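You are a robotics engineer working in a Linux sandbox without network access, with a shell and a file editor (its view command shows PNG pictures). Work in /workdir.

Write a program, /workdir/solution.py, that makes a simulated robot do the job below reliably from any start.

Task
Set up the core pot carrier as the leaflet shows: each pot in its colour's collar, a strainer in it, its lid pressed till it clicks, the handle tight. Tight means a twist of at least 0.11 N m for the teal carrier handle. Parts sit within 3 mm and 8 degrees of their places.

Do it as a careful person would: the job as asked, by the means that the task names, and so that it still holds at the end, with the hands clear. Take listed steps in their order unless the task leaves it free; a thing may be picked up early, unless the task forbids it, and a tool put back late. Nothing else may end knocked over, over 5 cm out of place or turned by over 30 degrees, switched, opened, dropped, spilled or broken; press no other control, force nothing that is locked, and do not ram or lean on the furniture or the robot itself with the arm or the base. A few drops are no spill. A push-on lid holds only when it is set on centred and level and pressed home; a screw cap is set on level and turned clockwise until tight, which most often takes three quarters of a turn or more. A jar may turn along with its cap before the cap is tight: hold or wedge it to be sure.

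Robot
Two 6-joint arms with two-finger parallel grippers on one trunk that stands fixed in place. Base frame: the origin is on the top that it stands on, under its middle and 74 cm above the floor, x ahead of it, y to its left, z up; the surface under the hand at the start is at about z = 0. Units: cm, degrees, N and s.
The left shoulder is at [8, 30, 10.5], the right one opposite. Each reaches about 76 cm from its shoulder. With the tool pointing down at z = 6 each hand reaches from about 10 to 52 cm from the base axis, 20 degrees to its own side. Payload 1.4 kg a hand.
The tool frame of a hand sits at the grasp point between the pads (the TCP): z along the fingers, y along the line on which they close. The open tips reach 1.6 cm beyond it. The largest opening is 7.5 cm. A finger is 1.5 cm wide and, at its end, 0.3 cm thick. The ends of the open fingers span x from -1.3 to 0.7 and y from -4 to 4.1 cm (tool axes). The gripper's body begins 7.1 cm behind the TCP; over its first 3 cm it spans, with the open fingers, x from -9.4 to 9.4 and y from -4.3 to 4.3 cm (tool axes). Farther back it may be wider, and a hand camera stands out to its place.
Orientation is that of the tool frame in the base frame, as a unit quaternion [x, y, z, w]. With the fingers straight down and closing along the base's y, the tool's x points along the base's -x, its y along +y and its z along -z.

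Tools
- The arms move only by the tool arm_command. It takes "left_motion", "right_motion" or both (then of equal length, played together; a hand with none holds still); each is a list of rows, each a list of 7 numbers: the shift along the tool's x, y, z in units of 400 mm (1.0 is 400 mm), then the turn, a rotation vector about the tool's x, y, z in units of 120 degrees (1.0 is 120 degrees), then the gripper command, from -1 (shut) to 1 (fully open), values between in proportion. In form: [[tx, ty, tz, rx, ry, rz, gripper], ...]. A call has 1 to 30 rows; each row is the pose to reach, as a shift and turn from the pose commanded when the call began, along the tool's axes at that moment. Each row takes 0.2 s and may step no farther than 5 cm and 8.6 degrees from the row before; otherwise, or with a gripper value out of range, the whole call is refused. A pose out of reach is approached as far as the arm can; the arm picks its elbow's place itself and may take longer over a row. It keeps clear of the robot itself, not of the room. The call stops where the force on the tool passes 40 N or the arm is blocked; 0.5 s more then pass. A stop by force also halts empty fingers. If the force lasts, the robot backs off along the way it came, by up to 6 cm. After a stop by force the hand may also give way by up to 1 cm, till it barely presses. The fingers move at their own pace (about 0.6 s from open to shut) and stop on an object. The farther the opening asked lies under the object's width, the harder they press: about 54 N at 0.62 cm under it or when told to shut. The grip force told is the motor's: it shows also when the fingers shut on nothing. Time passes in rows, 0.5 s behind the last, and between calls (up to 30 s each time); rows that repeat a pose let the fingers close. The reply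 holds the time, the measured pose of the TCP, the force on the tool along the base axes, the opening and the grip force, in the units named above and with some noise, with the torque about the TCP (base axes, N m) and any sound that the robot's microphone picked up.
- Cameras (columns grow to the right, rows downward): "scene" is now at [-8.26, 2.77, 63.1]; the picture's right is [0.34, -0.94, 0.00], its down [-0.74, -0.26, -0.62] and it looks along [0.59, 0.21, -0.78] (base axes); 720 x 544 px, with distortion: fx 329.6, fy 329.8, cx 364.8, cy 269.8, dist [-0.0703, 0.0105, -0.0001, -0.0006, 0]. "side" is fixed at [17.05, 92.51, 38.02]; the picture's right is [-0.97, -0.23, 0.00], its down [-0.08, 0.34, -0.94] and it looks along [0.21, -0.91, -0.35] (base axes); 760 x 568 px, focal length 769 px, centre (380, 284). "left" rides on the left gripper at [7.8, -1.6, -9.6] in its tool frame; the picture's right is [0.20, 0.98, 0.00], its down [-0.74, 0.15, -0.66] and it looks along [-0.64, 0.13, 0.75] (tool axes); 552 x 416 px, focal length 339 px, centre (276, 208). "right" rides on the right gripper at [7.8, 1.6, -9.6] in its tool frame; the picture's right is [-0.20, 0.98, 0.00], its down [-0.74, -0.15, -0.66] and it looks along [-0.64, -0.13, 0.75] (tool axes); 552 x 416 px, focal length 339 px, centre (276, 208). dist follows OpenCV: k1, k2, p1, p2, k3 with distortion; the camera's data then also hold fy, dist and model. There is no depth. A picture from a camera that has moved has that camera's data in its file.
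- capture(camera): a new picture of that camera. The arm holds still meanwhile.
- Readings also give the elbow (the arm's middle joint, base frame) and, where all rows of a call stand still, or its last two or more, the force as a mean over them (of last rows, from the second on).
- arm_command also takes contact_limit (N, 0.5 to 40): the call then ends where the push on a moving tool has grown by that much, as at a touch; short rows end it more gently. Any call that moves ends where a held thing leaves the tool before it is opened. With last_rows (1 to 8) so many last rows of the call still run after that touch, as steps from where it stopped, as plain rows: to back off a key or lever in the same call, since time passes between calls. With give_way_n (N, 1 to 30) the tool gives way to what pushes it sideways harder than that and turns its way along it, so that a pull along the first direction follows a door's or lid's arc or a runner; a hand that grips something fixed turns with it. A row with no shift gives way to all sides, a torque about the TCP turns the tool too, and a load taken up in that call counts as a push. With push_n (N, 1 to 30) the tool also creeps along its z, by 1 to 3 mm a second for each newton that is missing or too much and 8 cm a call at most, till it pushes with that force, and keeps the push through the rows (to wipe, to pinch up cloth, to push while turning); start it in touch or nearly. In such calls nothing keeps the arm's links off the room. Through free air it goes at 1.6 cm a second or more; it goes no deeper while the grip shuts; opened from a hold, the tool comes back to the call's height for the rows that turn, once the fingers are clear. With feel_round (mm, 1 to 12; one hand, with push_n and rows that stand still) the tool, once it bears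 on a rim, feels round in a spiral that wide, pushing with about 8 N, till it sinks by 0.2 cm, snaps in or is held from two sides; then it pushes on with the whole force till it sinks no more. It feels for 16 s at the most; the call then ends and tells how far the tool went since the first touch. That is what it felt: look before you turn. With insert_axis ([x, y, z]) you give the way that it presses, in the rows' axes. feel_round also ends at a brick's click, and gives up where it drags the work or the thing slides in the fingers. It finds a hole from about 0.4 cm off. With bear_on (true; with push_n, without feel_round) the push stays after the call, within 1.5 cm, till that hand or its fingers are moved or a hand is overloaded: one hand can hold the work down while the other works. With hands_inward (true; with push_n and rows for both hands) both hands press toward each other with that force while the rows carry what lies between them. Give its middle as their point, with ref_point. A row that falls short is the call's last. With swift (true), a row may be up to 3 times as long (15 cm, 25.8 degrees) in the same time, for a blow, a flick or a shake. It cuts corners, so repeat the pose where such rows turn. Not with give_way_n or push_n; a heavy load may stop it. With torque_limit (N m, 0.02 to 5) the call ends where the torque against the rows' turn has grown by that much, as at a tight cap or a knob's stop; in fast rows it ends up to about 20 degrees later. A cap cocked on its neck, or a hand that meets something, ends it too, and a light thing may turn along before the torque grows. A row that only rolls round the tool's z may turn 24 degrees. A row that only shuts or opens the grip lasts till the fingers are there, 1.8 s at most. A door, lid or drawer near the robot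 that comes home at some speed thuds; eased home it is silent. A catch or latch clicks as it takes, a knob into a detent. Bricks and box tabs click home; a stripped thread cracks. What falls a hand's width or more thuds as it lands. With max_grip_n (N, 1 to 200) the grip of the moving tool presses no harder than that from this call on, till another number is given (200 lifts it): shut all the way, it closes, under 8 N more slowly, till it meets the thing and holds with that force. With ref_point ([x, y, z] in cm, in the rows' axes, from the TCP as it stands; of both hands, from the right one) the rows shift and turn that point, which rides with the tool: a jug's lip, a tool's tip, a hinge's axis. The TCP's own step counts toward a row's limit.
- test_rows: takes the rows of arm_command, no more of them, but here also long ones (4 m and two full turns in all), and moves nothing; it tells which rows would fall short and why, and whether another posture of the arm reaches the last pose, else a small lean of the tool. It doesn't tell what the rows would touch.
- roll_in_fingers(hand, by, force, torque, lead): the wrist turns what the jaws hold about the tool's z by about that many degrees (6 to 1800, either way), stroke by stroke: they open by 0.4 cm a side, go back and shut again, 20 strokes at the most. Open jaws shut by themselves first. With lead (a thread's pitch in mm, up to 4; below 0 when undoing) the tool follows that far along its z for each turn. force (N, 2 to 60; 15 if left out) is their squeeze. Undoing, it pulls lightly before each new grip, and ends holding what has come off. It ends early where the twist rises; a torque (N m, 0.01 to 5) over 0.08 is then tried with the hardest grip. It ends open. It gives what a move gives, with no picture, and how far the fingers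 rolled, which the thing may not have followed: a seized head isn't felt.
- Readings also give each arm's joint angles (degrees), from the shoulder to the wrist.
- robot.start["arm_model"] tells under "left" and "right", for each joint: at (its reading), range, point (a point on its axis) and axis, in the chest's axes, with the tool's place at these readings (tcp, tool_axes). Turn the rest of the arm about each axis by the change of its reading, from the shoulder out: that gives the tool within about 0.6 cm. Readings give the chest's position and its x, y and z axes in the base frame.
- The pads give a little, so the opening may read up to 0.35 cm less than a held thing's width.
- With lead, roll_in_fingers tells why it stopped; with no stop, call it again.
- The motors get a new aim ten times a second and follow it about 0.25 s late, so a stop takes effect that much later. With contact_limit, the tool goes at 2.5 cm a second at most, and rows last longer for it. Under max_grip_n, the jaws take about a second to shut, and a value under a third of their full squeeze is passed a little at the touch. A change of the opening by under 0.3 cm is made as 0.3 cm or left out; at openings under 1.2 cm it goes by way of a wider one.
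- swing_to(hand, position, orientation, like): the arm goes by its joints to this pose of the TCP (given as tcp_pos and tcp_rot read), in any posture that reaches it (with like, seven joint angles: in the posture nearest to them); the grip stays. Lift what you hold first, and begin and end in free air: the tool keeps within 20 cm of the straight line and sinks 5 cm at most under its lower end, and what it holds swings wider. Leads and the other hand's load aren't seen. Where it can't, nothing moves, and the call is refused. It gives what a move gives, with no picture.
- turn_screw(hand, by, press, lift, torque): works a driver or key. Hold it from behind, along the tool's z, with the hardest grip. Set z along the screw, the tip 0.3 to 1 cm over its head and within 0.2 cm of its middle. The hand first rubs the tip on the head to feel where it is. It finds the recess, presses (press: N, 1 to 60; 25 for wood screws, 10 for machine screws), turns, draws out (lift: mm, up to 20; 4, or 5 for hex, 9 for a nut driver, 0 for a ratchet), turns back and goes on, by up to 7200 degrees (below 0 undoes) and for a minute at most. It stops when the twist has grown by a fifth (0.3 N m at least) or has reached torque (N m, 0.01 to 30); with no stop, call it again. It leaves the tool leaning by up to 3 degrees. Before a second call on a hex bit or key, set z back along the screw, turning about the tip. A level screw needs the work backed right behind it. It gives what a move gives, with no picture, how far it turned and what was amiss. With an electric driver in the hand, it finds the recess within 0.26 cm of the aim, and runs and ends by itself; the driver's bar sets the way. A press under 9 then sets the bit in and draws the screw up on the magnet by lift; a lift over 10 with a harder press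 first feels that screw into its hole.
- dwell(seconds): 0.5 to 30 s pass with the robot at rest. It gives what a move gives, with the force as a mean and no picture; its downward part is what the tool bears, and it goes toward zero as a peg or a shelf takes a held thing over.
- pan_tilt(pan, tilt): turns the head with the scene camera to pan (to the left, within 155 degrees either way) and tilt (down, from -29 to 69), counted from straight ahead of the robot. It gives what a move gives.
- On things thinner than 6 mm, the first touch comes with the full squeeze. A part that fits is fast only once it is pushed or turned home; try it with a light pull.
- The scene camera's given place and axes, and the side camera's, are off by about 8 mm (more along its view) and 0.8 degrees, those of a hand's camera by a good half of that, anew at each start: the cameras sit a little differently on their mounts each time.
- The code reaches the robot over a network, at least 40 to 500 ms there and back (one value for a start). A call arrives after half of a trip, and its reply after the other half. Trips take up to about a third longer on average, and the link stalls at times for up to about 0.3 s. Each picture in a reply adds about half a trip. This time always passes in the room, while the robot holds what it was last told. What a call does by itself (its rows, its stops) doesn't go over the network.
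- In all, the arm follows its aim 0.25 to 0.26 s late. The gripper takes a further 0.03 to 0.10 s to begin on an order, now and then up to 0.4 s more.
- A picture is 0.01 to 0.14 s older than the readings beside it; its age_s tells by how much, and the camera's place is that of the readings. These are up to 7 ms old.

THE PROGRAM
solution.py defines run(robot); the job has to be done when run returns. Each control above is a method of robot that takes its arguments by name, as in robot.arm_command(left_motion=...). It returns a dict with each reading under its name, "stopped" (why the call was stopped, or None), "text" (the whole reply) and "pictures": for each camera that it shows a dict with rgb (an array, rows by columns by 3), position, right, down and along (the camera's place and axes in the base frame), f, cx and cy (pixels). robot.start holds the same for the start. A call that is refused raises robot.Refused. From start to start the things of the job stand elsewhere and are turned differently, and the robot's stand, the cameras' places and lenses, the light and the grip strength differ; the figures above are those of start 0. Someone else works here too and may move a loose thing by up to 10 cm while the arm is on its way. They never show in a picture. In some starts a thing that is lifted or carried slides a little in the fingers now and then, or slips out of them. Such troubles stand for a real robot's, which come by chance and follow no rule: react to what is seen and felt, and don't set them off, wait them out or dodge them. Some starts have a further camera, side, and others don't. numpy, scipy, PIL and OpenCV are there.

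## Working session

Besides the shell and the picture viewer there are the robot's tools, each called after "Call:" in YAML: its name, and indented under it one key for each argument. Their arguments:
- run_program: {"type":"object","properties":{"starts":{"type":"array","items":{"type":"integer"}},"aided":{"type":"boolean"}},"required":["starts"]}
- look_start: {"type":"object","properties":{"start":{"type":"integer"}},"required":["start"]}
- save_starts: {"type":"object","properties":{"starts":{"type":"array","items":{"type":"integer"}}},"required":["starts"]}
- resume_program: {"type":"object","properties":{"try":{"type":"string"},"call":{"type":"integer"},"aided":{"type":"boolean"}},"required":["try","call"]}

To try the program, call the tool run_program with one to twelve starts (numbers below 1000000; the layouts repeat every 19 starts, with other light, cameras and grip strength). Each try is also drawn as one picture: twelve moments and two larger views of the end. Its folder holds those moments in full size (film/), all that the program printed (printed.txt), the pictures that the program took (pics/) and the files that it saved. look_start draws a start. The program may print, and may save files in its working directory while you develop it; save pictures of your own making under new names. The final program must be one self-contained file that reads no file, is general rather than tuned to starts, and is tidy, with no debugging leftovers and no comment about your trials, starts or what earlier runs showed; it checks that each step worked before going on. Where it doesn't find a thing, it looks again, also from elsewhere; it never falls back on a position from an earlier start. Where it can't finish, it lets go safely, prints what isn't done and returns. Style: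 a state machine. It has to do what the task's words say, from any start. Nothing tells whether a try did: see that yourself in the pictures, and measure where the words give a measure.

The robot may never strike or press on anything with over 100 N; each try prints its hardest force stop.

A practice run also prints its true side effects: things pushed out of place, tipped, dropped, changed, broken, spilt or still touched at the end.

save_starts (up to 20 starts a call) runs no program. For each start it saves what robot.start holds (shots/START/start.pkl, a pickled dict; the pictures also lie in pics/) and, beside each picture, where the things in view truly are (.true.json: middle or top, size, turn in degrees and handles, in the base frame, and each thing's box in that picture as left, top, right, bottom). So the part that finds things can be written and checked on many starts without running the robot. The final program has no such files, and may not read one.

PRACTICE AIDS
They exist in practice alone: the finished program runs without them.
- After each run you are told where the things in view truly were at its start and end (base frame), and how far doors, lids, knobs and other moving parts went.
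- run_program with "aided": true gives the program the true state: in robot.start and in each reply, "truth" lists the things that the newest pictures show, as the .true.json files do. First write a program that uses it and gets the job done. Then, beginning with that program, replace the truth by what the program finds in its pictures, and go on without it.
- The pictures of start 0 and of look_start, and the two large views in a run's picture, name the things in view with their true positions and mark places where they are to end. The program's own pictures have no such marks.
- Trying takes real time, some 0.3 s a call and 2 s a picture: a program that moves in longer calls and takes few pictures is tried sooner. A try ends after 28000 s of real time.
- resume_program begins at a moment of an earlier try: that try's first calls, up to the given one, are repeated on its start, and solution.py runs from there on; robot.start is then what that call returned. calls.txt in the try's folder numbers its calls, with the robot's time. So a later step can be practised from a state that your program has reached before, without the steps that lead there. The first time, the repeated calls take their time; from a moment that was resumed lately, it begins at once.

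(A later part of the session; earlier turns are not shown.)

View /workdir/tmp/odd32.png

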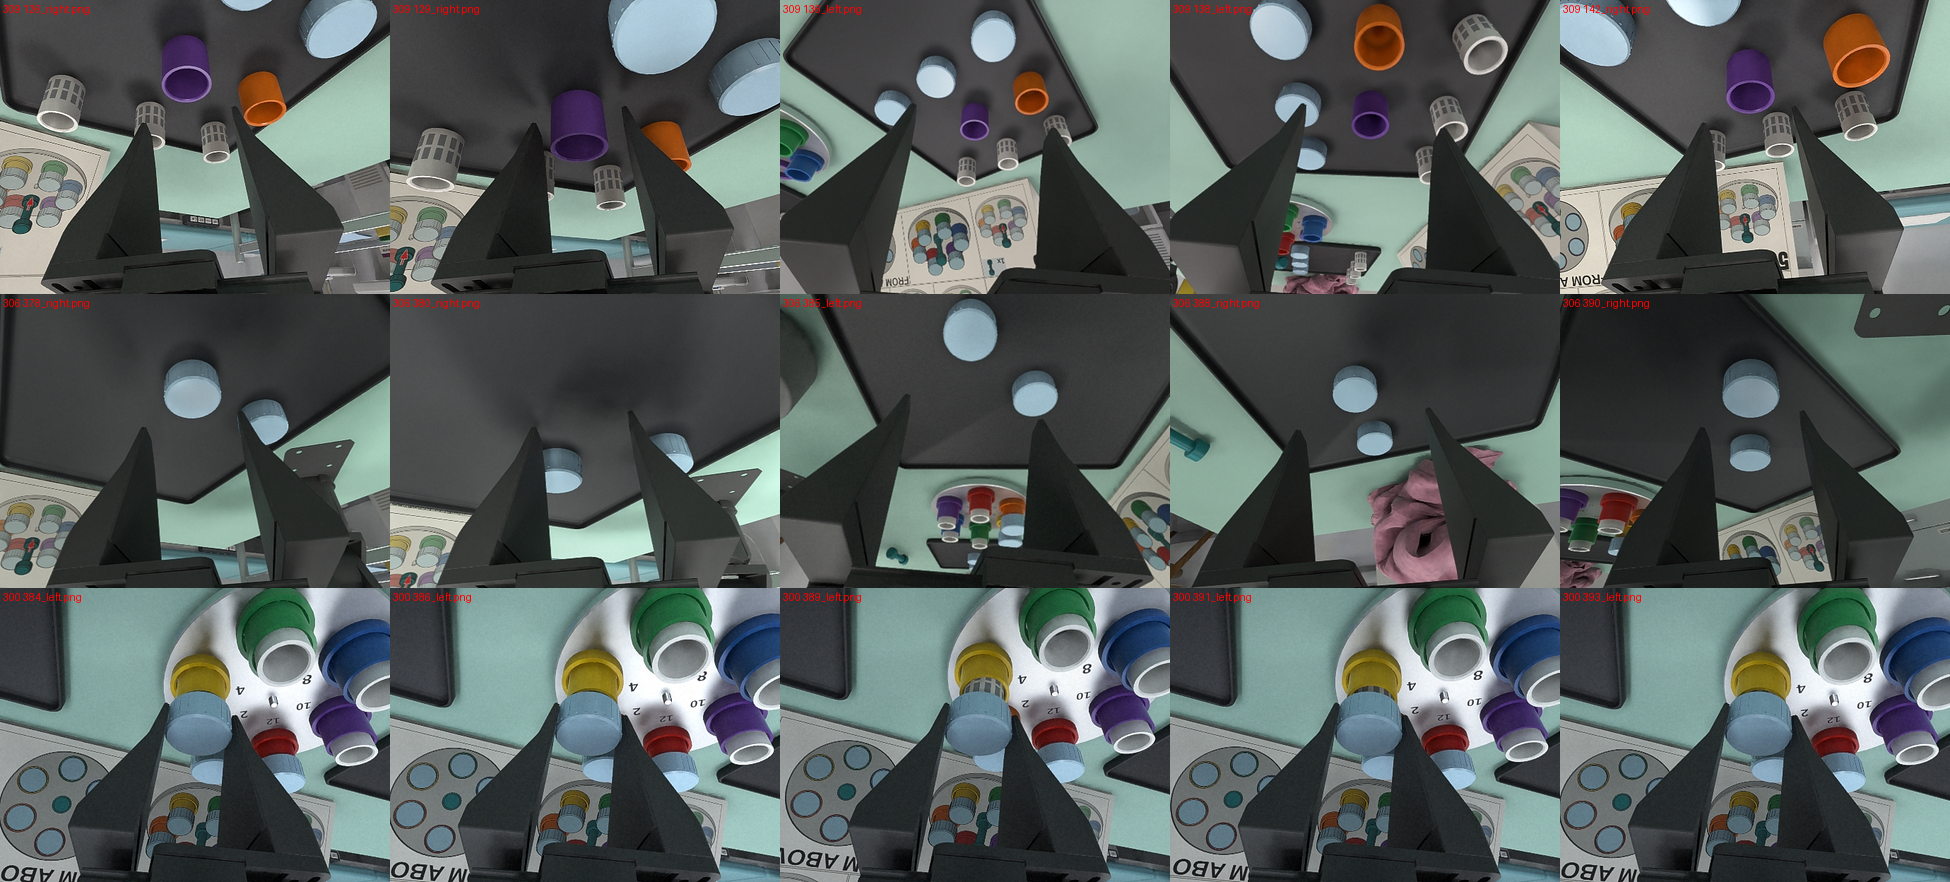

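```bash
cd /workdir && python -c "import ast; ast.parse(open('solution.py').read()); print('ok')" && cmp solution.py runs/032_start300/solution.py && echo "solution.py is the file that was tried"
```

```text
ok
solution.py is the file that was tried
```

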